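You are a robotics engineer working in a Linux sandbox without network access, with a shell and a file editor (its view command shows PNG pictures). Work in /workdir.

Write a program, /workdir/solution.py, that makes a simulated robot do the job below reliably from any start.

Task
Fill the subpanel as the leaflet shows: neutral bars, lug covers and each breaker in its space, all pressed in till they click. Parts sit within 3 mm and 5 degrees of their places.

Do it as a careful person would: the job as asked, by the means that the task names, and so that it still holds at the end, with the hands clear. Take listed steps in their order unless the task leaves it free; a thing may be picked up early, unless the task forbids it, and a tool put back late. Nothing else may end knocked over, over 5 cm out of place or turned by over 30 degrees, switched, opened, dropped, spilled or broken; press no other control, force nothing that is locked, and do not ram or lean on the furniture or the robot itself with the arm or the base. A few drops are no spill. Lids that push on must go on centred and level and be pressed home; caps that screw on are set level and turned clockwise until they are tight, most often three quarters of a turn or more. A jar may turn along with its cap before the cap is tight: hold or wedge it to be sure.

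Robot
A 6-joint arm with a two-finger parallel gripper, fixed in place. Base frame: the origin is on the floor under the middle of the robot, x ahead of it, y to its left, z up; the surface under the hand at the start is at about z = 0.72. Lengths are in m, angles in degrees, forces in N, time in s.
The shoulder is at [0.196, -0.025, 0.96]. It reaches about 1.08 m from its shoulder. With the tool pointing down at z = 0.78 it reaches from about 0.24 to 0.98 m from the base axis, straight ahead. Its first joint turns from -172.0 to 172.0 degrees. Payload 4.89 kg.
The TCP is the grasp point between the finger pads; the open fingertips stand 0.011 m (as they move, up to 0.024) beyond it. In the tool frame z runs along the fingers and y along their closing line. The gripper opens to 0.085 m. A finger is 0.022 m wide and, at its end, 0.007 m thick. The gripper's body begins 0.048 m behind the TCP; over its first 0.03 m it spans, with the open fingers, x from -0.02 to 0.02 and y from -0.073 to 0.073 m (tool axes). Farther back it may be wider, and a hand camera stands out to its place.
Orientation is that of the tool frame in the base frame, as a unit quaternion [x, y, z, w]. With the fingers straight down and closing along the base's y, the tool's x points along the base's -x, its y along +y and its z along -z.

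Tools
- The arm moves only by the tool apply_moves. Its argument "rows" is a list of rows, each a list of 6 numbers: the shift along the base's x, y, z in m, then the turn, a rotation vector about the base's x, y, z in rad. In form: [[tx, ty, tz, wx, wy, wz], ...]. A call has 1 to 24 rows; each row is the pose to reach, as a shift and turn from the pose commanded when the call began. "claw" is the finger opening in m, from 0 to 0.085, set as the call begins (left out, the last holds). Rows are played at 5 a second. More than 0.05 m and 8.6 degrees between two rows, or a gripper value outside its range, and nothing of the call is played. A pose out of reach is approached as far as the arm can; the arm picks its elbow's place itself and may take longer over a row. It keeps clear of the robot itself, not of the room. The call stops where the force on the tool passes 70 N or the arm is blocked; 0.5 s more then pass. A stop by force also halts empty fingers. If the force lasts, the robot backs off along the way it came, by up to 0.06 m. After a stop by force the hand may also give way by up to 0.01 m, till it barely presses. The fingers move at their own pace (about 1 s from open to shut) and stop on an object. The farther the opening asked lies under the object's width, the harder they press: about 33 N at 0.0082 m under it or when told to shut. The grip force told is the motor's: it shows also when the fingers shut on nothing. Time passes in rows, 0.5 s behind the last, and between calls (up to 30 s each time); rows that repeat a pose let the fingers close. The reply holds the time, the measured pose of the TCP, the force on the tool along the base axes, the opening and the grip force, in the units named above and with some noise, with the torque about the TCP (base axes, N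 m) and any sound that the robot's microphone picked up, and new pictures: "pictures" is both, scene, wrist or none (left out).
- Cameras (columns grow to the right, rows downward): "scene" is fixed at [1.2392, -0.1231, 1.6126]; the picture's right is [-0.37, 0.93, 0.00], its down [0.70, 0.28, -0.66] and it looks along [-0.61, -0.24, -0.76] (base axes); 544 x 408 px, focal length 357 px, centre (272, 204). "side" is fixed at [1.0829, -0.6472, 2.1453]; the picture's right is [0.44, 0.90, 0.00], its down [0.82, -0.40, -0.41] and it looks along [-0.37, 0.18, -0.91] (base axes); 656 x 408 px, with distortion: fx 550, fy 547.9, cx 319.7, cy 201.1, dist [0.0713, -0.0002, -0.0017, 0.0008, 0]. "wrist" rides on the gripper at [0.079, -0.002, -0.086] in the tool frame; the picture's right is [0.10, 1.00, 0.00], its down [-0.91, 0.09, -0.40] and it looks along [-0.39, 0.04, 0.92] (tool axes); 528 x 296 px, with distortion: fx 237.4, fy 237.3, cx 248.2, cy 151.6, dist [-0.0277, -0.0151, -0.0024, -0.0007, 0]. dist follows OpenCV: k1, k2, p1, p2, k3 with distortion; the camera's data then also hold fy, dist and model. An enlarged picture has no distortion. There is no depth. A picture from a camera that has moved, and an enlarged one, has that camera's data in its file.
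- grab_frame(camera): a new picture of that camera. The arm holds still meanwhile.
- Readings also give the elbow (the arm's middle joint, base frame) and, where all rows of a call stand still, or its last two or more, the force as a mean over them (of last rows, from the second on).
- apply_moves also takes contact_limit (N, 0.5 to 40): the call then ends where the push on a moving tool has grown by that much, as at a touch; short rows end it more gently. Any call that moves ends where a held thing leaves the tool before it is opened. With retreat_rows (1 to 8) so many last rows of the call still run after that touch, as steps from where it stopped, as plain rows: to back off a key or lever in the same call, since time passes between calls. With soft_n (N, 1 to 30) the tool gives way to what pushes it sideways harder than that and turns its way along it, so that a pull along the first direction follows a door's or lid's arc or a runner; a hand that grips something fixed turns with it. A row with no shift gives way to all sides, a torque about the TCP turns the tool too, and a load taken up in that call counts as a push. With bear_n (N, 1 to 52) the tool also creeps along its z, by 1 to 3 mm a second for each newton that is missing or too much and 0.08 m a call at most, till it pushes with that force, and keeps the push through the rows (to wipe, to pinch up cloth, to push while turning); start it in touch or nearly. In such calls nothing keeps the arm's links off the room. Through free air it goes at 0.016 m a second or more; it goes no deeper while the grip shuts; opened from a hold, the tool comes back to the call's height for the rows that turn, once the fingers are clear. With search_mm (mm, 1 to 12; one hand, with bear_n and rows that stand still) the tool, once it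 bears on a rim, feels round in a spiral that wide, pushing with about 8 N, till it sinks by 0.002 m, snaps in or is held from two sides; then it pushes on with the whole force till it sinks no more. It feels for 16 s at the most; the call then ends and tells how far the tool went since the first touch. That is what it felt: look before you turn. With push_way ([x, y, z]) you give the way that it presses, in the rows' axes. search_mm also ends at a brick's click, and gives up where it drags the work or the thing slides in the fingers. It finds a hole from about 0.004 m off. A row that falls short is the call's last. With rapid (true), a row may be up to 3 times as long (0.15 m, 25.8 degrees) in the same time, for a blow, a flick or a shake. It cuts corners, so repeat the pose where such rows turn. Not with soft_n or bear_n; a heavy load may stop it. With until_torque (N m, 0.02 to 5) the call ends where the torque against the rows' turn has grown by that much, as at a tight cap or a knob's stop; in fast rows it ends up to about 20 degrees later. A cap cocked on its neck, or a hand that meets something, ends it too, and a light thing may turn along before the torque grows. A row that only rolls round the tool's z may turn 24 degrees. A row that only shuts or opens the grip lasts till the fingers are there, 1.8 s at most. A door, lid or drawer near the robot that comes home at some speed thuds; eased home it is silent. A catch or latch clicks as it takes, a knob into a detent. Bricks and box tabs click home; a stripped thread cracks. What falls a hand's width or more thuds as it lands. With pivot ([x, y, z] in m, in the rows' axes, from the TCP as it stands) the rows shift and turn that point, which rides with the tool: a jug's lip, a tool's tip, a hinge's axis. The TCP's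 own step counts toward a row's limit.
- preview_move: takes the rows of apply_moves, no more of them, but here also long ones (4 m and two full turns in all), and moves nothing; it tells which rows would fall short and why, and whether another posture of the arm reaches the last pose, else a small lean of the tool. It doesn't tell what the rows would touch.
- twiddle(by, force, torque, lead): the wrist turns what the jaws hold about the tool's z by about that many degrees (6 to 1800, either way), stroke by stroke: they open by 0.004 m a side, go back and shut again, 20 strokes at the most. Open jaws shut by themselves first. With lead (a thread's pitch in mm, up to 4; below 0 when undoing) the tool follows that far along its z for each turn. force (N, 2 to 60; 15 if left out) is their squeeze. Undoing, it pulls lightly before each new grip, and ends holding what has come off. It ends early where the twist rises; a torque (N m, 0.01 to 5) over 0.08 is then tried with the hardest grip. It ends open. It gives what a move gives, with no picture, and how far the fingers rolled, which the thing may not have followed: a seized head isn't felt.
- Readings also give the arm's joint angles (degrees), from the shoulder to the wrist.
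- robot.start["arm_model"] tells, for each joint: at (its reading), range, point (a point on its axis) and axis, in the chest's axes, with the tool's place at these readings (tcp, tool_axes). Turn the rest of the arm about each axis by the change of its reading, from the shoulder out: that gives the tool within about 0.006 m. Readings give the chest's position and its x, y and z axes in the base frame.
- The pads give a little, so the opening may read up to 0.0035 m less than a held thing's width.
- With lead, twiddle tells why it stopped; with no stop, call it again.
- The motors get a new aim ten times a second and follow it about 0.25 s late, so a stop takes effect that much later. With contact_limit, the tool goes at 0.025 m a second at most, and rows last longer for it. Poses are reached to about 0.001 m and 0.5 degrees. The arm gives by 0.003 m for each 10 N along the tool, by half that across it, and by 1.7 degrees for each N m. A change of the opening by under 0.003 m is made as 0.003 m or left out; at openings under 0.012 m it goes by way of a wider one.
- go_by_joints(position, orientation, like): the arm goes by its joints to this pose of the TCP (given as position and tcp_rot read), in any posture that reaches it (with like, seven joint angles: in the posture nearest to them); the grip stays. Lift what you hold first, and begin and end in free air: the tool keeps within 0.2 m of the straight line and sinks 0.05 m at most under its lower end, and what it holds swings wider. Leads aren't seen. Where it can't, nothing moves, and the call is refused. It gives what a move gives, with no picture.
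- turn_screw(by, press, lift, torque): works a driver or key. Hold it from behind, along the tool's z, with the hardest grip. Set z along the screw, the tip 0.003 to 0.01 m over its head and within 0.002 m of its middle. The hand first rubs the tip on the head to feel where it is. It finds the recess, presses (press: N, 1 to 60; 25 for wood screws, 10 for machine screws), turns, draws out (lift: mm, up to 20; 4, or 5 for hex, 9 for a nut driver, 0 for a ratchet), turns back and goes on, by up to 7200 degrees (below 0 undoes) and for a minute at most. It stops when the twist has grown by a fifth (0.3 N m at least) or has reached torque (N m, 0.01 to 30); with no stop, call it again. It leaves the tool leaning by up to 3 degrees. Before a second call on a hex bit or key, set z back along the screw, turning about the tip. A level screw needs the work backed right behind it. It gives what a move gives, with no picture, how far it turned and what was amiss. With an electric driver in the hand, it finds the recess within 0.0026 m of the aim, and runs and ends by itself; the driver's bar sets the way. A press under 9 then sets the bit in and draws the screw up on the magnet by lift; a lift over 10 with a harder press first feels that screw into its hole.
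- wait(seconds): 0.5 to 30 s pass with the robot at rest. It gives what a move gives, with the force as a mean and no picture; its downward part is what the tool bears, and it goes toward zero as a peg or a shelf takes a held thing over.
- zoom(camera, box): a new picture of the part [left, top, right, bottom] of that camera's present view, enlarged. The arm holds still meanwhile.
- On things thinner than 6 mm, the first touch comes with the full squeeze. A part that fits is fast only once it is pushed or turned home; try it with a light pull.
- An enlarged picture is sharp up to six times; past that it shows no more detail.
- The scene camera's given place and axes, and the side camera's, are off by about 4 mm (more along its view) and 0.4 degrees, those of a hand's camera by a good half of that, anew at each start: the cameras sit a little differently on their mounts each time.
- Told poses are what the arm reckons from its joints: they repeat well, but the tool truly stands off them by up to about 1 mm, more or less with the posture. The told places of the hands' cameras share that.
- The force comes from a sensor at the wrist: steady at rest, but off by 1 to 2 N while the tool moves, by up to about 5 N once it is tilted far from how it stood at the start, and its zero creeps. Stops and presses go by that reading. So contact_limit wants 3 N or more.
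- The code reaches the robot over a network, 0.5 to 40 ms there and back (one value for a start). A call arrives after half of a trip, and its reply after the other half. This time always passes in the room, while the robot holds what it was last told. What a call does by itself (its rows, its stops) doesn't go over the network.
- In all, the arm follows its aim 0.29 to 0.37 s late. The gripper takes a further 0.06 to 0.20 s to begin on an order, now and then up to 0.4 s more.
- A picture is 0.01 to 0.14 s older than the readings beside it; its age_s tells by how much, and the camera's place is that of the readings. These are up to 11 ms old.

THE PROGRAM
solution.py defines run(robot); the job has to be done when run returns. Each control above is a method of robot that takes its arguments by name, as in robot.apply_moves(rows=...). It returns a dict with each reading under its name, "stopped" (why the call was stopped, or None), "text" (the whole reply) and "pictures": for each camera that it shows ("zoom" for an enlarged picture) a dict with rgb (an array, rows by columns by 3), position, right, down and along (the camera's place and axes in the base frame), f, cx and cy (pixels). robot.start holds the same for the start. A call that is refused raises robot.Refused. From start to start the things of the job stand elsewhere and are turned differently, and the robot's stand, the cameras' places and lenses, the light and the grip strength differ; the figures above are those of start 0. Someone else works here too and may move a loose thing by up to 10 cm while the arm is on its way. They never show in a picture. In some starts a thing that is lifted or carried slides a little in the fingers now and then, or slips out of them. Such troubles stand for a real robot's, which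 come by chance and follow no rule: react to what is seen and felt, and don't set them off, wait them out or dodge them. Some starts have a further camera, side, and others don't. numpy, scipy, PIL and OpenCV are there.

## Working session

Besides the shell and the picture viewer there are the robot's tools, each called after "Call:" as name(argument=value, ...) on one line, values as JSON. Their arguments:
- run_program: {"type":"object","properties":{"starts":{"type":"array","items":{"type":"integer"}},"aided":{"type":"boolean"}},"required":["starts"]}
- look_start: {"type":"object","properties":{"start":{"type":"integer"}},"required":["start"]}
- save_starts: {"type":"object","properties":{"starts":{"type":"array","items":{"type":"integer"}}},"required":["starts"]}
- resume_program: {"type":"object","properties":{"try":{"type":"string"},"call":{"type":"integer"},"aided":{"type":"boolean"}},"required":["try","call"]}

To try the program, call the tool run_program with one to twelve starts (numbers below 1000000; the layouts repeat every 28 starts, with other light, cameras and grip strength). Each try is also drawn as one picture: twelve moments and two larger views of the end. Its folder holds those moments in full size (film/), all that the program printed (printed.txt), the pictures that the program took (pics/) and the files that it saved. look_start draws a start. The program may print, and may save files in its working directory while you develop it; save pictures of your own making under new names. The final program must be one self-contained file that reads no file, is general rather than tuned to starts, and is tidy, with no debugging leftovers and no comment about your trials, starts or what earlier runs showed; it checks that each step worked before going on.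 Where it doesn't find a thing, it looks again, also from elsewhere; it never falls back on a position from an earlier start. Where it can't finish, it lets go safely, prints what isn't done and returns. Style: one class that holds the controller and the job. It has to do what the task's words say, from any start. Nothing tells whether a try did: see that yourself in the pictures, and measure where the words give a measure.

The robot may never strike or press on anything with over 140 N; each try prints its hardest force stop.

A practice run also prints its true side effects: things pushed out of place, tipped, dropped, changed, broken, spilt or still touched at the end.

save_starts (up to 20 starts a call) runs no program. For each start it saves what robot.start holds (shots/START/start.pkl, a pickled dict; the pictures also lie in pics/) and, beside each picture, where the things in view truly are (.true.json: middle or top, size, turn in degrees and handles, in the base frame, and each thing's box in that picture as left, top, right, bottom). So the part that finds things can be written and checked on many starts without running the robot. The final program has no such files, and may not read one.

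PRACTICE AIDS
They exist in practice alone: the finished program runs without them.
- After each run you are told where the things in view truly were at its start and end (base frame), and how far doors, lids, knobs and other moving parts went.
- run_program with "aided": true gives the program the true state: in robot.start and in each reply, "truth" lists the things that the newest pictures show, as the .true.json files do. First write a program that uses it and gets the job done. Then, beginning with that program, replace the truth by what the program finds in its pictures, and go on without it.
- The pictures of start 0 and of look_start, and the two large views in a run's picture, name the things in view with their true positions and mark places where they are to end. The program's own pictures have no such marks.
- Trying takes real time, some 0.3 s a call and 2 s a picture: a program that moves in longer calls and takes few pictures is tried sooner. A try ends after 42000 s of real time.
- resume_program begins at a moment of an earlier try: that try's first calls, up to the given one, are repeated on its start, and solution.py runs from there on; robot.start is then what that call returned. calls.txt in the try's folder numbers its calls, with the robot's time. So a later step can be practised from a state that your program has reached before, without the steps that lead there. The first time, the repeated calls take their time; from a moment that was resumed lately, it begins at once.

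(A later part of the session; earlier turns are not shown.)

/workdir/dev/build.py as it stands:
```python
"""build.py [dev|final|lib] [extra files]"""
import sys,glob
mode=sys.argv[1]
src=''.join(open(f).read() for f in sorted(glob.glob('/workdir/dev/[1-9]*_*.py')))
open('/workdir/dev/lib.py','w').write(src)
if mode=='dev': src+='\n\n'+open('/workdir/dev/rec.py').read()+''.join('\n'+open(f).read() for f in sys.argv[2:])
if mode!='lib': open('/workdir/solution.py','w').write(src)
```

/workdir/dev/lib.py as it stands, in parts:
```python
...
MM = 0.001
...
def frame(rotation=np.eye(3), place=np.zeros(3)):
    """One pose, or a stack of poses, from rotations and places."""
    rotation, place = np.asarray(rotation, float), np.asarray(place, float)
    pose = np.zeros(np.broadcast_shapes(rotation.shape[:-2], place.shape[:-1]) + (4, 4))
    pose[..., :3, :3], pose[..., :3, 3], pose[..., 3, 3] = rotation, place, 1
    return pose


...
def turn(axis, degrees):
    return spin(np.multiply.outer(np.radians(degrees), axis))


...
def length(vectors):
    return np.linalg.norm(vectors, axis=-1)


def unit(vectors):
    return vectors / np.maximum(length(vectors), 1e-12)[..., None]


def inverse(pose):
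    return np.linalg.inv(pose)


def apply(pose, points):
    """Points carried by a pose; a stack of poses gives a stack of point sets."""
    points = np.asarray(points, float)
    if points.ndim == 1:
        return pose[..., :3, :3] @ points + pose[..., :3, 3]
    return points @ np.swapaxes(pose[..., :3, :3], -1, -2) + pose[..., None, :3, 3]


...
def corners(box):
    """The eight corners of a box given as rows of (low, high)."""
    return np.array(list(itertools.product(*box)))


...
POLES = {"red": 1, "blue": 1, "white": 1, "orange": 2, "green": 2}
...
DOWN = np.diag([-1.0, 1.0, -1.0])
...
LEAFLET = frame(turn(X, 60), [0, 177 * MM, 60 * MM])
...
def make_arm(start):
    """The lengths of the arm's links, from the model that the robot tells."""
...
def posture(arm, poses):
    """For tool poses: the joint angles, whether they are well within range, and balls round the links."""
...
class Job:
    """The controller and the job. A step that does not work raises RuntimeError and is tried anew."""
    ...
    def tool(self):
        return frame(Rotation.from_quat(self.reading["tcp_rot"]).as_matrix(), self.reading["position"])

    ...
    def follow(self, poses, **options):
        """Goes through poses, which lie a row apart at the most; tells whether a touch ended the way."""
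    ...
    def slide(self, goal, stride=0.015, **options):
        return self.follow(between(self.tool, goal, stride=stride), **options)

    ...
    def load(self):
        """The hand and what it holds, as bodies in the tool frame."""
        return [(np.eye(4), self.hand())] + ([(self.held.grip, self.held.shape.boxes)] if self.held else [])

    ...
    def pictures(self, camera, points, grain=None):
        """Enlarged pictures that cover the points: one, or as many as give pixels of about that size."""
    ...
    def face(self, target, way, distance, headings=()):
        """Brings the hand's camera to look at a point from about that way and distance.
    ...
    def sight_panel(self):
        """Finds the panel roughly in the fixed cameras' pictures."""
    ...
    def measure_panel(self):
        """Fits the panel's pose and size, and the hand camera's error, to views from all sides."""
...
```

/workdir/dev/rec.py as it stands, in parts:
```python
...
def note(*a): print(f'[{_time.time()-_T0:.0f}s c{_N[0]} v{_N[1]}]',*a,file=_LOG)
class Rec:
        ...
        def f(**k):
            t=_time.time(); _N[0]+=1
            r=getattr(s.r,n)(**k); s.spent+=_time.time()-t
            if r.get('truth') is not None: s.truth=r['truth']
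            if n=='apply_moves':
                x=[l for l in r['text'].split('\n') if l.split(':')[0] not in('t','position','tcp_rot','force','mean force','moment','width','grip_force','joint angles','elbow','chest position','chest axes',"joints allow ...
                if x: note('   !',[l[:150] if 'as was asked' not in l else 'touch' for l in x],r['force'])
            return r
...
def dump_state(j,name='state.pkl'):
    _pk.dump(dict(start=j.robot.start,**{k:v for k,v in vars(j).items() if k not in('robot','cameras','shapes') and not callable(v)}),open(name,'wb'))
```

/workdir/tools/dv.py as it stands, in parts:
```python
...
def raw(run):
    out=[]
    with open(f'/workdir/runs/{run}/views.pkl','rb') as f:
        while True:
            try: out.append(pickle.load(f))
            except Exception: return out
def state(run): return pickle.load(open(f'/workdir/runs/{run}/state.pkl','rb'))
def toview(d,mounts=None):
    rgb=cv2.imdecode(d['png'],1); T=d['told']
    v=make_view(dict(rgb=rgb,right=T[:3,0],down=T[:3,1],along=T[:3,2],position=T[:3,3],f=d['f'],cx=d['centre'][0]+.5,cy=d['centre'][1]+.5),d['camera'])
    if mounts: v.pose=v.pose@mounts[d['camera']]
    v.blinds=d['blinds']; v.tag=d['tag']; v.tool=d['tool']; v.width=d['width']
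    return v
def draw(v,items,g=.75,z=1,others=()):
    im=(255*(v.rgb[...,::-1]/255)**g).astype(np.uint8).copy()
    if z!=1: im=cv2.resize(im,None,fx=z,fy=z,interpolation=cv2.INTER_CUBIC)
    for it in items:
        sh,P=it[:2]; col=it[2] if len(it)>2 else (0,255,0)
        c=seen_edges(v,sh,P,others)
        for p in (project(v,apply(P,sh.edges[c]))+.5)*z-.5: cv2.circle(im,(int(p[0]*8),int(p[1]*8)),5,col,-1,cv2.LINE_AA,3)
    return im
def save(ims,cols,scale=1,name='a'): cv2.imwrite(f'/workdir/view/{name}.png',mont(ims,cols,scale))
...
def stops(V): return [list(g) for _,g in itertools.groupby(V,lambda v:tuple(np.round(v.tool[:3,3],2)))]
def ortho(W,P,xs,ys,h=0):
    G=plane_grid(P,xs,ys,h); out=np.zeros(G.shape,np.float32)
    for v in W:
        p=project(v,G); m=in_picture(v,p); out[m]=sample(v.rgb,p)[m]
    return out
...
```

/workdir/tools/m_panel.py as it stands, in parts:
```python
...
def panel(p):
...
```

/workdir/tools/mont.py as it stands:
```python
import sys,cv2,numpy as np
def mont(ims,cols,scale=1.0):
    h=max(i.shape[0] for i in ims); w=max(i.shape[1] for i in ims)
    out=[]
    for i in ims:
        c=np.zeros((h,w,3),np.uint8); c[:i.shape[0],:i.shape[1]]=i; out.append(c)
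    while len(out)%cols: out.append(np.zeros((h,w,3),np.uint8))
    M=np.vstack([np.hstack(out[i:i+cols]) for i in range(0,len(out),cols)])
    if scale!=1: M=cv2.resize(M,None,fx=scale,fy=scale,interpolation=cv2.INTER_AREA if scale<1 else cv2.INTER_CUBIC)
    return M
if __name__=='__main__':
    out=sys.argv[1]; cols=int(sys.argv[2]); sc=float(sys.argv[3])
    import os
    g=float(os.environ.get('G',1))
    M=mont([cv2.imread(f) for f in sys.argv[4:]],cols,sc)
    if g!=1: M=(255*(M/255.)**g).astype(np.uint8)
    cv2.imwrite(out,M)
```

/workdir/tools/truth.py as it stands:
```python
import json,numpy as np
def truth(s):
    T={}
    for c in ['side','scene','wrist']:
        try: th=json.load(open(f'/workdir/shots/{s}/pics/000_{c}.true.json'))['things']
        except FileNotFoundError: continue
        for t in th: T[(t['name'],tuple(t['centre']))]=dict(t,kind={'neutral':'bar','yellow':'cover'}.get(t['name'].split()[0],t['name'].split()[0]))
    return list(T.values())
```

```bash
cd /workdir && cat > /tmp/l.py <<'E'
import sys; sys.path.insert(0,'/workdir/tools')
from dv import *
S=pickle.load(open('/workdir/shots/0/start.pkl','rb')); arm=make_arm(S); print(arm, S['arm_model']['point'])
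P=frame(turn(Z,50.84),[.65143,-.40731,.735]); F=P@LEAFLET
print(apply(inverse(P),arm.origin))
edge=apply(F,np.c_[np.linspace(-.21,.21,421),np.full(421,.297),np.zeros(421)])
for q1,q2 in((-70.3,64.6),(-85.3,64.5)):
    R=turn(Z,q1); d=R@[np.sin(np.radians(q2)),0,np.cos(np.radians(q2))]
    for off in (.12,.138,.15):
        o=arm.origin+off*R[:,1]; e=edge-o; t=e@d; dist=length(e-t[:,None]*d); i=dist.argmin(); print(q1,off,'%.4f'%dist[i],t[i],i-210)
for s in range(28):
    S=pickle.load(open(f'/workdir/shots/{s}/start.pkl','rb')); arm=make_arm(S); T=pickle.load(open('/workdir/tools/coarse.pkl','rb'))[s][0]
    F=T@LEAFLET; edge=apply(F,np.c_[np.linspace(-.21,.21,421),np.full(421,.297),np.zeros(421)]); out=[]
    for t in truth(s):
        c=np.array(t['centre']); up=t['tilt']==0 and t['kind'] in POLES
        a=posture(arm,frame(DOWN,c+(.03 if up else .012)*Z)[None])[0][0]; R=turn(Z,a[0]); d=R@[np.sin(np.radians(a[1])),0,np.cos(np.radians(a[1]))]
        e=edge-arm.origin-.138*R[:,1]; tt=np.clip(e@d,0,.425); dist=length(e-tt[:,None]*d).min()
        if dist<.095 or a[2]<25: out.append('%s%d:%.0f(b%d)'%(t['kind'][:2],t['tilt'],dist*1000,a[2]))
    print(s,apply(inverse(T),arm.origin),*out)
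E
python3 /tmp/l.py
```

```text
namespace(origin=array([0.06, 0.  , 0.96]), upper=np.float64(0.4249962068163062), fore=np.float64(0.39195116243691797), aside=np.float64(0.13396977), wrist=np.float64(0.09991509000000001), hand=np.float64(0.24213746000000003)) [[0.06, 0.0, 0.0], [0.1957, -0.0251, 0.0], [0.1957, -0.0251, 0.0], [0.0544, -0.0689, 0.4194], [-0.0151, -0.4452, 0.3346], [0.1098, -0.4683, 0.3346], [0.0917, -0.5665, 0.2345]]
[-0.06  0.72  0.22]
-70.3 0.12 0.0786 0.37519725429478695 -130
-70.3 0.138 0.0741 0.3658544008062841 -110
-70.3 0.15 0.0711 0.3597815460387573 -97
-85.3 0.12 0.0980 0.38302242762204464 -210
-85.3 0.138 0.0890 0.3830224276220447 -210
-85.3 0.15 0.0841 0.37521288041942885 -198
0 [-0.05  0.72  0.23] wh90:13(b26) bl0:83(b43) bl90:90(b51) bl0:83(b35) re0:64(b0) bl0:50(b23)
1 [-0.    0.68  0.22] re0:39(b33) re0:86(b39) wh0:86(b50) bl90:53(b43) bl0:71(b31)
2 [0.04 0.68 0.23] wh90:74(b0) re0:55(b39) wh0:78(b47)
3 [-0.05  0.62  0.23] co0:50(b55) bl0:86(b67) bl0:73(b60)
4 [-0.06  0.6   0.23] wh89:45(b59) bl0:88(b74)
5 [0.01 0.61 0.22] re0:91(b73) wh90:8(b39) bl0:80(b68)
6 [0.07 0.69 0.22] re0:78(b45) wh110:75(b0) bl0:52(b36)
7 [-0.05  0.6   0.24] bl0:86(b72) bl104:73(b73) bl0:75(b67)
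8 [-0.08  0.63  0.22] wh99:42(b51)
9 [0.05 0.59 0.22] co0:92(b92) re0:94(b86) wh81:6(b41) bl90:90(b89) re0:66(b67) bl0:77(b73)
10 [-0.02  0.71  0.22] re0:41(b27) re0:71(b40) wh0:40(b30) re0:91(b47) wh0:71(b32)
11 [0.04 0.6  0.23] re0:52(b55) wh0:79(b70) bl0:87(b75) re0:67(b63)
12 [0.03 0.7  0.22] re0:93(b36) wh90:78(b0) bl0:48(b35) wh0:75(b44)
13 [0.04 0.59 0.23] re0:80(b71) wh106:9(b40) bl0:68(b65)
14 [0.01 0.73 0.22] re0:81(b41) bl0:57(b33) bl0:80(b32) re0:15(b20)
15 [-0.03  0.62  0.22] re90:60(b61) wh90:38(b50) bl0:90(b69) wh111:70(b53)
16 [-0.03  0.73  0.23] re0:47(b11) wh0:67(b36) bl101:7(b23) re0:73(b29)
17 [-0.03  0.71  0.23] re0:82(b34) wh90:47(b7) bl0:80(b43) wh0:48(b21)
18 [-0.01  0.63  0.23] re0:85(b61) bl0:70(b55)
19 [0.   0.68 0.22] re0:85(b51) bl0:64(b43)
20 [0.02 0.61 0.23] wh90:41(b52) bl0:70(b62) bl0:83(b68)
21 [-0.09  0.65  0.23] wh90:48(b48)
22 [0.01 0.64 0.22] co0:49(b51) re0:81(b59) re0:64(b51)
23 [0.1  0.63 0.22] co0:49(b52) re0:81(b63) wh0:45(b45) bl71:87(b68) bl0:65(b55)
24 [0.05 0.65 0.22] re0:59(b47) wh0:79(b55) bl0:32(b36)
25 [-0.04  0.72  0.22] re0:80(b34) wh89:73(b0) bl0:88(b44) re0:48(b21) bl0:69(b0) wh0:94(b46)
26 [-0.06  0.67  0.22] bl90:32(b39) bl0:79(b50) re0:44(b25) bl0:88(b40)
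27 [-0.07  0.64  0.23] wh90:64(b56)
```

```bash
cd /workdir && cat > /tmp/l.py <<'E'
import sys; sys.path.insert(0,'/workdir/tools')
from dv import *
S=pickle.load(open('/workdir/shots/0/start.pkl','rb')); print(S['arm_model']); print(S['text'][:1500])
for s in range(28):
    S=pickle.load(open(f'/workdir/shots/{s}/start.pkl','rb')); print(s,S['joint angles'],S['arm_model']['range'][:2])
E
python3 /tmp/l.py; cat runs/009_start3/log.txt | cut -c1-600 | head -5
```

```text
{'at': [-100.46, 9.31, 0.0, 93.19, 102.47, 89.99, -100.43], 'range': [[-170.0, 170.0], [-95.0, 112.0], [0.0, 0.0], [2.0, 164.0], [-66.0, 273.0], [-170.0, 170.0], [-175.0, 175.0]], 'point': [[0.06, 0.0, 0.0], [0.1957, -0.0251, 0.0], [0.1957, -0.0251, 0.0], [0.0544, -0.0689, 0.4194], [-0.0151, -0.4452, 0.3346], [0.1098, -0.4683, 0.3346], [0.0917, -0.5665, 0.2345]], 'axis': [[0.0, 0.0, 1.0], [0.9834, -0.1815, 0.0], [0.0, 0.0, 0.0], [0.9834, -0.1815, 0.0], [-0.9834, 0.1815, 0.0], [0.1815, 0.9834, 0.0006], [0.0002, 0.0006, -1.0]], 'slides': [False, False, False, False, False, False, False], 'tcp': [0.0917, -0.5665, 0.0924], 'tool_axes': [[-1.0, 0.0005, -0.0002], [0.0005, 1.0, 0.0006], [0.0002, 0.0006, -1.0]]}
t: 0.0
position: [0.092, -0.5663, 1.0526]
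tcp_rot: [0.0, 1.0, 0.0, 0.0]
force: [0.0, 0.0, 0.0]
moment: [0.0, 0.0, 0.0]
width: 0.0853
grip_force: 0.1
joint angles: [-100.5, 9.3, 0.0, 93.2, 102.5, 90.0, -100.4]
elbow: [0.0539, -0.0689, 1.379]
chest position: [0.0, 0.0001, 0.96]
chest axes: [[1.0, 0.0004, 0.0], [-0.0004, 1.0, 0.0], [0.0, 0.0, 1.0]]
0 [-100.5, 9.3, 0.0, 93.2, 102.5, 90.0, -100.4] [[-170.0, 170.0], [-95.0, 112.0]]
1 [-63.1, 0.9, 0.0, 101.0, 101.9, 90.0, -63.1] [[-170.0, 170.0], [-95.0, 112.0]]
2 [-66.4, -8.0, 0.0, 109.0, 101.0, 90.1, -66.5] [[-170.0, 170.0], [-95.0, 112.0]]
3 [-23.7, 12.0, 0.0, 93.4, 105.4, 90.0, -23.8] [[-170.0, 170.0], [-95.0, 112.0]]
4 [-24.3, 2.2, 0.0, 108.6, 110.8, 90.0, -24.2] [[-170.0, 170.0], [-95.0, 112.0]]
5 [-69.3, -9.2, 0.0, 106.5, 97.3, 90.1, -69.3] [[-170.0, 170.0], [-95.0, 112.0]]
6 [-86.2, 11.1, 0.0, 96.3, 107.4, 90.0, -86.2] [[-170.0, 170.0], [-95.0, 112.0]]
7 [-65.7, -7.0, 0.0, 118.1, 110.9, 90.1, -65.6] [[-170.0, 170.0], [-95.0, 112.0]]
8 [-67.9, 8.8, 0.0, 100.3, 109.1, 90.0, -68.0] [[-170.0, 170.0], [-95.0, 112.0]]
9 [-62.4, 9.4, 0.0, 96.0, 105.4, 90.0, -62.5] [[-170.0, 170.0], [-95.0, 112.0]]
10 [-58.4, 3.0, 0.0, 103.9, 106.8, 89.9, -58.4] [[-170.0, 170.0], [-95.0, 112.0]]
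11 [-40.1, 6.4, 0.0, 96.8, 103.2, 90.0, -40.2] [[-170.0, 170.0], [-95.0, 112.0]]
12 [-76.3, -2.2, 0.0, 108.6, 106.4, 90.0, -76.2] [[-170.0, 170.0], [-95.0, 112.0]]
13 [-51.2, 13.9, 0.0, 94.2, 108.1, 90.0, -51.2] [[-170.0, 170.0], [-95.0, 112.0]]
14 [-43.3, -5.4, 0.0, 105.6, 100.2, 90.1, -43.3] [[-170.0, 170.0], [-95.0, 112.0]]
15 [-49.3, 2.5, 0.0, 104.7, 107.3, 90.0, -49.4] [[-170.0, 170.0], [-95.0, 112.0]]
16 [-95.3, 17.4, 0.0, 84.6, 102.1, 90.0, -95.3] [[-170.0, 170.0], [-95.0, 112.0]]
17 [-68.3, -14.8, 0.0, 111.8, 97.1, 90.1, -68.4] [[-170.0, 170.0], [-95.0, 112.0]]
18 [-113.5, 42.0, 0.0, 48.9, 90.9, 90.0, -113.4] [[-170.0, 170.0], [-95.0, 112.0]]
19 [-103.4, 4.0, 0.0, 100.3, 104.3, 90.0, -103.3] [[-170.0, 170.0], [-95.0, 112.0]]
20 [-103.7, 1.4, 0.0, 103.6, 105.0, 90.0, -103.6] [[-170.0, 170.0], [-95.0, 112.0]]
21 [-11.5, -0.7, 0.0, 99.4, 98.7, 90.0, -11.6] [[-170.0, 170.0], [-95.0, 112.0]]
22 [-91.8, 8.7, 0.0, 103.2, 111.9, 90.0, -91.7] [[-170.0, 170.0], [-95.0, 112.0]]
23 [-108.8, 15.2, 0.0, 91.7, 107.0, 90.0, -108.8] [[-170.0, 170.0], [-95.0, 112.0]]
24 [-60.4, 2.4, 0.0, 107.2, 109.6, 90.0, -60.4] [[-170.0, 170.0], [-95.0, 112.0]]
25 [-64.4, 5.1, 0.0, 106.6, 111.7, 90.0, -64.5] [[-170.0, 170.0], [-95.0, 112.0]]
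26 [-76.5, -13.6, 0.0, 111.1, 97.5, 90.1, -76.4] [[-170.0, 170.0], [-95.0, 112.0]]
27 [-43.0, -10.3, 0.0, 118.7, 108.5, 90.0, -43.0] [[-170.0, 170.0], [-95.0, 112.0]]
[15s c4 v4] coarse [ 561.33 -370.34  735.  ]
[53s c28 v17]    ! ['touch'] [0.3, -0.1, 1.8]
[55s c30 v17] seen 724.0396539433171 0.993217702593822 felt 725.4212629033898
[56s c30 v17] panel [ 559.84 -373.43  725.42] 49.94977018264687 0.989656251360655 [0.77 0.55 3.46] [0.31 0.09 0.06] (np.float64(0.7059502751949216), 9904)
[61s c38 v22] survey 1 -0.07 (0, 0) [-0.  0.] 0.3863572188849227 4
```

```bash
cd /workdir && python3 tools/mont.py view/a.png 3 0.8 runs/011_start5/film/{07,08,09}*.png runs/011_start9/film/{07,08,09}*.png; python3 -c "
import cv2;print(cv2.imread('/workdir/view/a.png').shape)"
```

```text
(640, 1536, 3)
```

View /workdir/view/a.png

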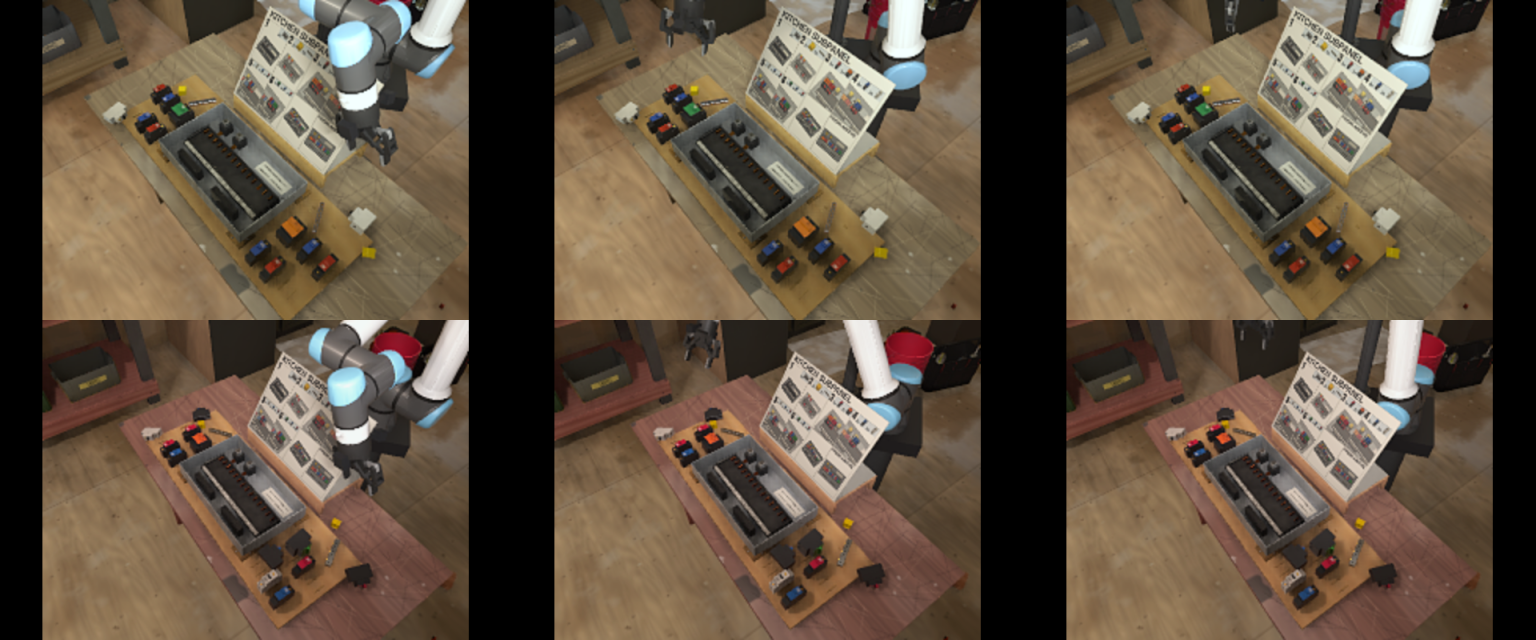

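```bash
cd /workdir && cat > dev/x_leaf.py <<'E'
def fk(arm,q):
    pan,lift,bend,pitch=q; P=turn(Z,pan); s=lambda a:np.array([np.sin(np.radians(a)),0,np.cos(np.radians(a))])
    R=P@turn(Y,pitch)@DOWN
    hub=arm.origin+P@(arm.upper*s(lift)+arm.fore*s(lift+bend)+arm.aside*Y+arm.wrist*s(90+pitch))
    return frame(R,hub+arm.hand*R[:,2])
def run(robot):
    j=Job(Rec(robot)); hits=[]
    try:
        j.sight_panel(); j.tag='panel'; j.measure_panel(); F=j.panel@LEAFLET
        j.tag='leaf'
        for x in(-.15,.0,.15):
            j.face(apply(F,[x,.17,0]),unit(F[:3,2]+.6*Z+2*x*F[:3,0]),.33,[j.panel[:3,1],-j.panel[:3,1]])
            j.pictures('wrist',apply(F,corners([[-.24,.24],[-.02,.33],[0,0]])),.9*MM)
        edge=apply(F,np.c_[np.linspace(-.21,.21,85),np.full(85,.297),np.zeros(85)])
        def dist(pan,lift):
            R=turn(Z,pan); d=R@[np.sin(np.radians(lift)),0,np.cos(np.radians(lift))]
            e=edge-j.arm.origin-.138*R[:,1]; t=np.clip(e@d,0,.425); return length(e-t[:,None]*d).min()
        def pose(pan,lift): return fk(j.arm,(pan,lift,max(85-lift,14),0))
        j.tag='hit'
        for pan in(-45,-65,-75,-82,-89,-96,-102):
            L=[l for l in np.arange(30,78,.1) if dist(pan,l)<.105]
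            if not L: continue
            j.slide(pose(pan,L[0]-6),.02); j.slide(pose(pan,L[0]),.01)
            for k in range(0,len(L)-5,5):
                before=j.reading['joint angles']
                try: j.follow(np.stack([pose(pan,l) for l in L[k+1:k+6]]))
                except RuntimeError as e:
                    a=j.reading['joint angles']; note(pan,before[:2],a[:2],'%.1f %.1f'%(1000*dist(*before[:2]),1000*dist(*a[:2])),str(e)[:60]); hits.append((before,a,str(e)))
                    for c in j.cameras:
                        if c!='wrist' and pan in(-65,-82): j.pictures(c,apply(F,corners([[-.3,.1],[.2,.45],[0,0]])))
                    break
                if j.tool[2,3]<j.panel[2,3]+.11: note(pan,'low',j.reading['joint angles'][:2],dist(*j.reading['joint angles'][:2])); break
            else: note(pan,'free')
            j.slide(pose(pan,35),.02)
    except Exception: note(_tb.format_exc()); print('failed')
    j.hits=hits; note('done',j.robot.spent); dump_state(j)
E
python3 dev/build.py dev dev/x_leaf.py
```

```text
(no output)
```

Call:
run_program(starts=[0,5,21])

```text
start 0: the program ran to its end; ended at 236 s after 119 calls; force stops 0; side effects: none; picture: runs/012_start0/film.png
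truly, at the start (base frame, m): neutral bar middle [0.332, -0.598, 0.74], turned 83.0 degrees; neutral bar middle [0.76, -0.073, 0.74], turned 75.0 degrees; yellow lug cover middle [0.312, -0.691, 0.745], turned -28.0 degrees; yellow lug cover middle [0.775, 0.045, 0.733], turned 139.0 degrees; orange double breaker middle [0.824, -0.196, 0.767], turned 51.0 degrees; red breaker middle [0.571, -0.678, 0.767], turned -129.0 degrees; red breaker middle [0.435, -0.673, 0.767], turned -129.0 degrees; white breaker middle [0.465, -0.808, 0.746], turned -124.0 degrees; blue breaker middle [0.534, -0.723, 0.767], turned -129.0 degrees; blue breaker middle [0.351, -0.793, 0.732], turned -168.0 degrees; red breaker middle [0.904, -0.097, 0.767], turned 51.0 degrees; blue breaker middle [0.9, -0.274, 0.767], turned -129.0 degrees; white breaker middle [0.868, -0.142, 0.767], turned 51.0 degrees; red breaker middle [0.973, -0.184, 0.767], turned 51.0 degrees; blue breaker middle [0.936, -0.229, 0.767], turned 51.0 degrees; green double breaker middle [0.479, -0.619, 0.767], turned -129.0 degrees
truly, at the end (base frame, m): neutral bar middle [0.332, -0.598, 0.74], turned 83.0 degrees; neutral bar middle [0.76, -0.073, 0.74], turned 75.0 degrees; yellow lug cover middle [0.312, -0.691, 0.745], turned -28.0 degrees; yellow lug cover middle [0.775, 0.045, 0.733], turned 139.0 degrees; orange double breaker middle [0.824, -0.196, 0.767], turned 51.0 degrees; red breaker middle [0.571, -0.678, 0.767], turned -129.0 degrees; red breaker middle [0.435, -0.673, 0.767], turned -129.0 degrees; white breaker middle [0.465, -0.808, 0.746], turned -125.0 degrees; blue breaker middle [0.534, -0.723, 0.767], turned -129.0 degrees; blue breaker middle [0.351, -0.793, 0.732], turned -168.0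 degrees; red breaker middle [0.904, -0.097, 0.767], turned 51.0 degrees; blue breaker middle [0.9, -0.274, 0.767], turned -129.0 degrees; white breaker middle [0.868, -0.142, 0.767], turned 51.0 degrees; red breaker middle [0.973, -0.184, 0.767], turned 51.0 degrees; blue breaker middle [0.936, -0.229, 0.767], turned 51.0 degrees; green double breaker middle [0.479, -0.619, 0.767], turned -129.0 degrees

start 5: the program ran to its end; ended at 641 s after 335 calls; force stops 0; side effects: none; picture: runs/012_start5/film.png
truly, at the start (base frame, m): neutral bar middle [0.248, -0.578, 0.744], turned 16.0 degrees; neutral bar middle [0.626, -0.122, 0.747], turned -11.0 degrees; yellow lug cover middle [0.204, -0.654, 0.75], turned 14.0 degrees; yellow lug cover middle [0.675, 0.014, 0.75], turned 3.0 degrees; orange double breaker middle [0.69, -0.198, 0.773], turned -131.0 degrees; red breaker middle [0.409, -0.687, 0.773], turned -131.0 degrees; red breaker middle [0.229, -0.722, 0.773], turned 49.0 degrees; white breaker middle [0.331, -0.832, 0.751], turned -130.0 degrees; blue breaker middle [0.37, -0.732, 0.773], turned -131.0 degrees; blue breaker middle [0.737, -0.143, 0.773], turned -131.0 degrees; red breaker middle [0.805, -0.236, 0.773], turned -131.0 degrees; blue breaker middle [0.765, -0.281, 0.773], turned -131.0 degrees; white breaker middle [0.607, -0.024, 0.749], turned 139.0 degrees; red breaker middle [0.777, -0.098, 0.773], turned 50.0 degrees; blue breaker middle [0.269, -0.677, 0.773], turned 49.0 degrees; green double breaker middle [0.316, -0.623, 0.773], turned -131.0 degrees
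truly, at the end (base frame, m): neutral bar middle [0.248, -0.578, 0.744], turned 16.0 degrees; neutral bar middle [0.626, -0.122, 0.747], turned -11.0 degrees; yellow lug cover middle [0.204, -0.654, 0.75], turned 14.0 degrees; yellow lug cover middle [0.675, 0.014, 0.75], turned 3.0 degrees; orange double breaker middle [0.69, -0.198, 0.773], turned -131.0 degrees; red breaker middle [0.409, -0.687, 0.773], turned -131.0 degrees; red breaker middle [0.229, -0.722, 0.773], turned 49.0 degrees; white breaker middle [0.332, -0.832, 0.751], turned -130.0 degrees; blue breaker middle [0.37, -0.732, 0.773], turned -131.0 degrees; blue breaker middle [0.737, -0.144, 0.773], turned -131.0 degrees; red breaker middle [0.805, -0.236, 0.773], turned -131.0 degrees; blue breaker middle [0.766, -0.281, 0.773], turned -131.0 degrees; white breaker middle [0.607, -0.024, 0.749], turned 139.0 degrees; red breaker middle [0.777, -0.098, 0.773], turned 50.0 degrees; blue breaker middle [0.269, -0.677, 0.773], turned 49.0 degrees; green double breaker middle [0.317, -0.623, 0.773], turned -131.0 degrees

start 21: the program ran to its end; ended at 530 s after 289 calls; force stops 0; side effects: none; picture: runs/012_start21/film.png
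truly, at the start (base frame, m): neutral bar middle [0.332, -0.518, 0.741], turned -42.0 degrees; neutral bar middle [0.698, -0.078, 0.741], turned -178.0 degrees; yellow lug cover middle [0.272, -0.633, 0.744], turned -47.0 degrees; yellow lug cover middle [0.66, -0.018, 0.732], turned -31.0 degrees; orange double breaker middle [0.774, -0.165, 0.765], turned -131.0 degrees; red breaker middle [0.818, -0.114, 0.765], turned 49.0 degrees; red breaker middle [0.845, -0.243, 0.765], turned -131.0 degrees; white breaker middle [0.446, -0.761, 0.744], turned -121.0 degrees; blue breaker middle [0.477, -0.666, 0.765], turned -131.0 degrees; blue breaker middle [0.326, -0.707, 0.74], turned -131.0 degrees; red breaker middle [0.514, -0.624, 0.765], turned 49.0 degrees; blue breaker middle [0.383, -0.615, 0.765], turned -131.0 degrees; white breaker middle [0.78, 0.08, 0.738], turned 55.0 degrees; red breaker middle [0.694, 0.025, 0.738], turned 139.0 degrees; blue breaker middle [0.882, -0.201, 0.765], turned -131.0 degrees; green double breaker middle [0.427, -0.564, 0.765], turned -131.0 degrees
truly, at the end (base frame, m): neutral bar middle [0.332, -0.518, 0.741], turned -42.0 degrees; neutral bar middle [0.698, -0.078, 0.741], turned -178.0 degrees; yellow lug cover middle [0.272, -0.633, 0.744], turned -47.0 degrees; yellow lug cover middle [0.66, -0.018, 0.732], turned -31.0 degrees; orange double breaker middle [0.774, -0.165, 0.765], turned -131.0 degrees; red breaker middle [0.818, -0.114, 0.765], turned 49.0 degrees; red breaker middle [0.845, -0.243, 0.765], turned -131.0 degrees; white breaker middle [0.446, -0.761, 0.744], turned -121.0 degrees; blue breaker middle [0.477, -0.666, 0.765], turned -131.0 degrees; blue breaker middle [0.326, -0.707, 0.74],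 turned -131.0 degrees; red breaker middle [0.514, -0.624, 0.765], turned 49.0 degrees; blue breaker middle [0.383, -0.615, 0.765], turned -131.0 degrees; white breaker middle [0.78, 0.08, 0.738], turned 55.0 degrees; red breaker middle [0.694, 0.025, 0.738], turned 139.0 degrees; blue breaker middle [0.882, -0.201, 0.765], turned -131.0 degrees; green double breaker middle [0.427, -0.564, 0.765], turned -131.0 degrees
```

```bash
cd /workdir && for s in 0 5 21; do grep -v '!' runs/012_start$s/log.txt | cut -c1-200; done; cat > /tmp/l.py <<'E'
import sys; sys.path.insert(0,'/workdir/tools')
from dv import *
ims=[]
for s in (0,5,21):
    for d in raw(f'012_start{s}'):
        if d['tag']=='hit': ims.append(draw(toview(d),[]))
print(len(ims)); save(ims,3,.9)
E
python3 /tmp/l.py
```

```text
[66s c51 v21] -45 [-44.9, 65.1] [-45.0, 64.1] 76.3 82.9 stopped in row 5: the arm was blocked (upper arm on somethin
[81s c70 v21] -65 [-64.9, 66.5] [-65.0, 66.9] 61.4 58.9 stopped in row 3: the arm was blocked (upper arm on somethin
[97s c90 v23] -75 [-74.9, 67.1] [-75.0, 66.6] 62.0 65.2 stopped in row 6: the arm was blocked (upper arm on somethin
[110s c105 v23] -82 [-82.0, 66.6] [-82.1, 65.5] 72.1 79.1 stopped in row 4: the arm was blocked (upper arm on somethin
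[120s c118 v25] -89 [-89.0, 66.6] [-89.0, 67.0] 88.0 86.1 stopped in row 5: the arm was blocked (upper arm on somethin
[122s c119 v25] done 100.51247715950012
[80s c70 v23] -45 [-45.0, 61.5] [-45.0, 59.8] 45.0 53.4 stopped in row 6: the arm was blocked (upper arm on somethin
[106s c105 v23] -65 [-65.0, 59.3] [-65.1, 58.0] 41.2 46.8 stopped in row 4: the arm was blocked (upper arm on somethin
[133s c144 v25] -75 [-74.9, 58.5] [-75.3, 57.0] 42.8 48.9 stopped in row 4: the arm was blocked (upper arm on somethin
[163s c186 v25] -82 [-81.9, 60.1] [-82.1, 59.6] 37.7 39.8 stopped in row 4: the arm was blocked (upper arm on somethin
[198s c235 v27] -89 [-88.9, 62.0] [-89.2, 60.7] 34.3 39.7 stopped in row 2: the arm was blocked (upper arm on somethin
[238s c285 v27] -96 [-96.0, 64.0] [-96.1, 64.2] 33.9 33.2 stopped in row 4: the arm was blocked (upper arm on somethin
[279s c334 v27] -102 [-102.0, 65.5] [-101.9, 65.2] 37.8 38.8 stopped in row 4: the arm was blocked (upper arm on somethin
[280s c335 v27] done 258.8345432281494
[80s c72 v27] -45 [-45.0, 66.9] [-45.0, 64.3] 39.8 54.4 stopped in row 6: the arm was blocked (upper arm on somethin
[99s c101 v27] -65 [-65.0, 64.7] [-65.2, 63.0] 42.1 50.6 stopped in row 5: the arm was blocked (upper arm on somethin
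[126s c137 v29] -75 [-75.0, 66.5] [-75.1, 65.1] 33.8 40.9 stopped in row 3: the arm was blocked (upper arm on somethin
[149s c171 v29] -82 [-82.0, 67.2] [-82.0, 67.0] 33.9 34.9 stopped in row 2: the arm was blocked (upper arm on somethin
[175s c208 v31] -89 [-88.9, 67.8] [-89.0, 67.9] 37.2 36.8 stopped in row 2: the arm was blocked (upper arm on somethin
[202s c251 v31] -96 low [-95.9, 75.3] 0.051524147423514674
[224s c288 v31] -102 low [-102.0, 74.7] 0.0813021086348306
[226s c289 v31] done 202.99515628814697
12
```

View /workdir/view/a.png

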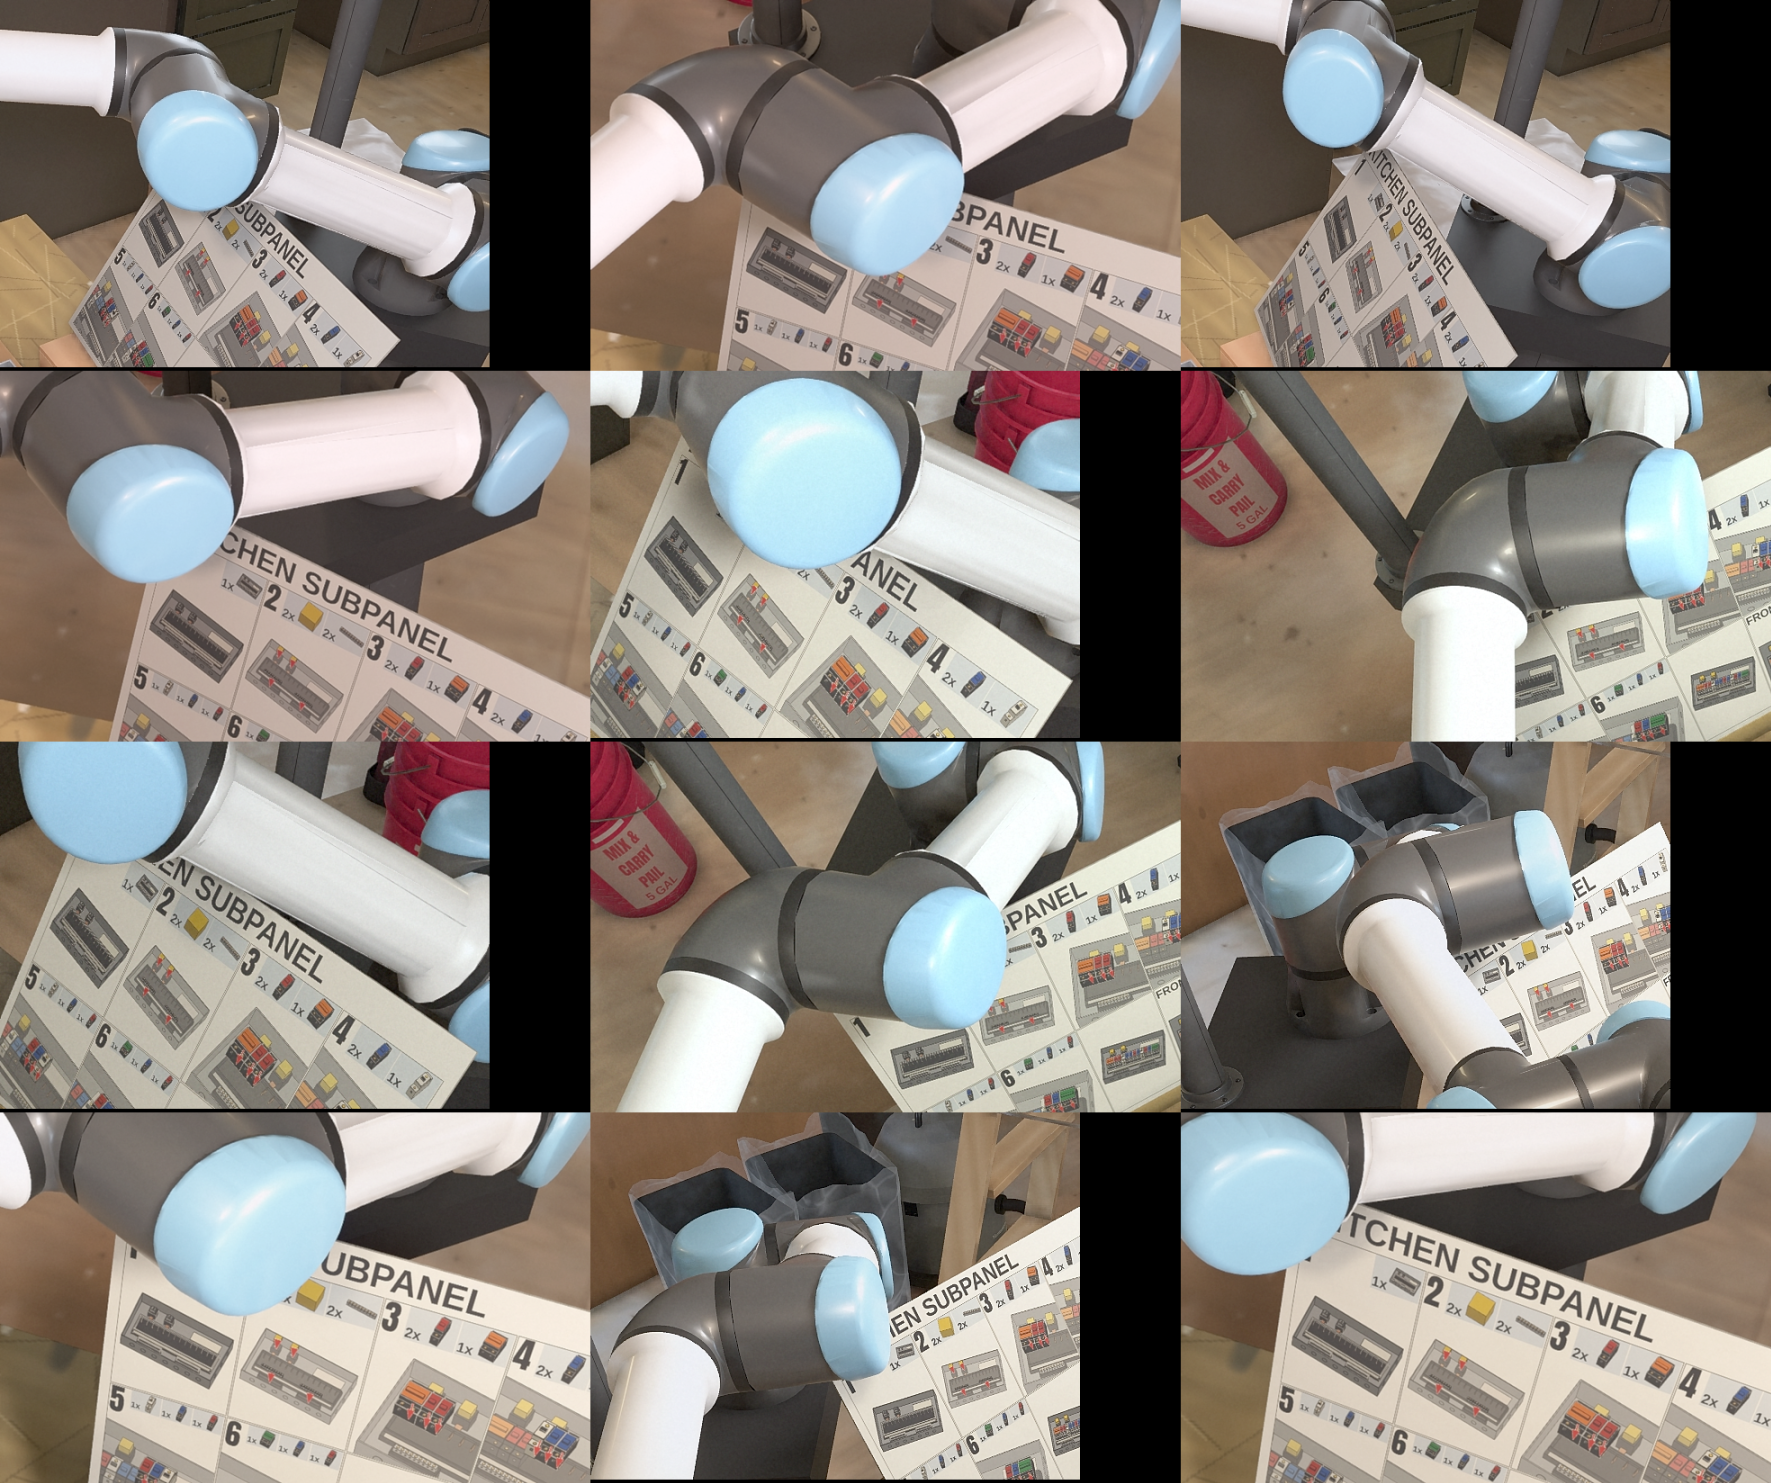

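```bash
cd /workdir && cat > /tmp/l.py <<'E'
import sys; sys.path.insert(0,'/workdir/tools')
from dv import *
ims=[]
for s in (0,5,21):
    S=state(f'012_start{s}'); V=[toview(d,S['mounts']) for d in raw(f'012_start{s}') if d['tag']=='leaf']
    F=S['panel']@LEAFLET
    for W in stops(V):
        im=ortho(W,F,np.arange(-.25,.25,.001),np.arange(.33,-.05,-.001))[...,::-1].astype(np.uint8).copy()
        cv2.rectangle(im,(40,33),(460,330),(0,0,255),1); ims.append(im); print(s,len(W),apply(inverse(F),W[0].pose[:3,3]))
save(ims,3,1)
E
python3 /tmp/l.py
```

```text
0 2 [-0.22  0.29  0.3 ]
0 2 [-0.    0.29  0.3 ]
0 2 [0.22 0.29 0.3 ]
5 2 [-0.22  0.29  0.3 ]
5 2 [0.   0.29 0.31]
5 2 [0.22 0.29 0.3 ]
21 4 [-0.22  0.29  0.3 ]
21 2 [-0.    0.29  0.31]
21 2 [0.22 0.29 0.3 ]
```

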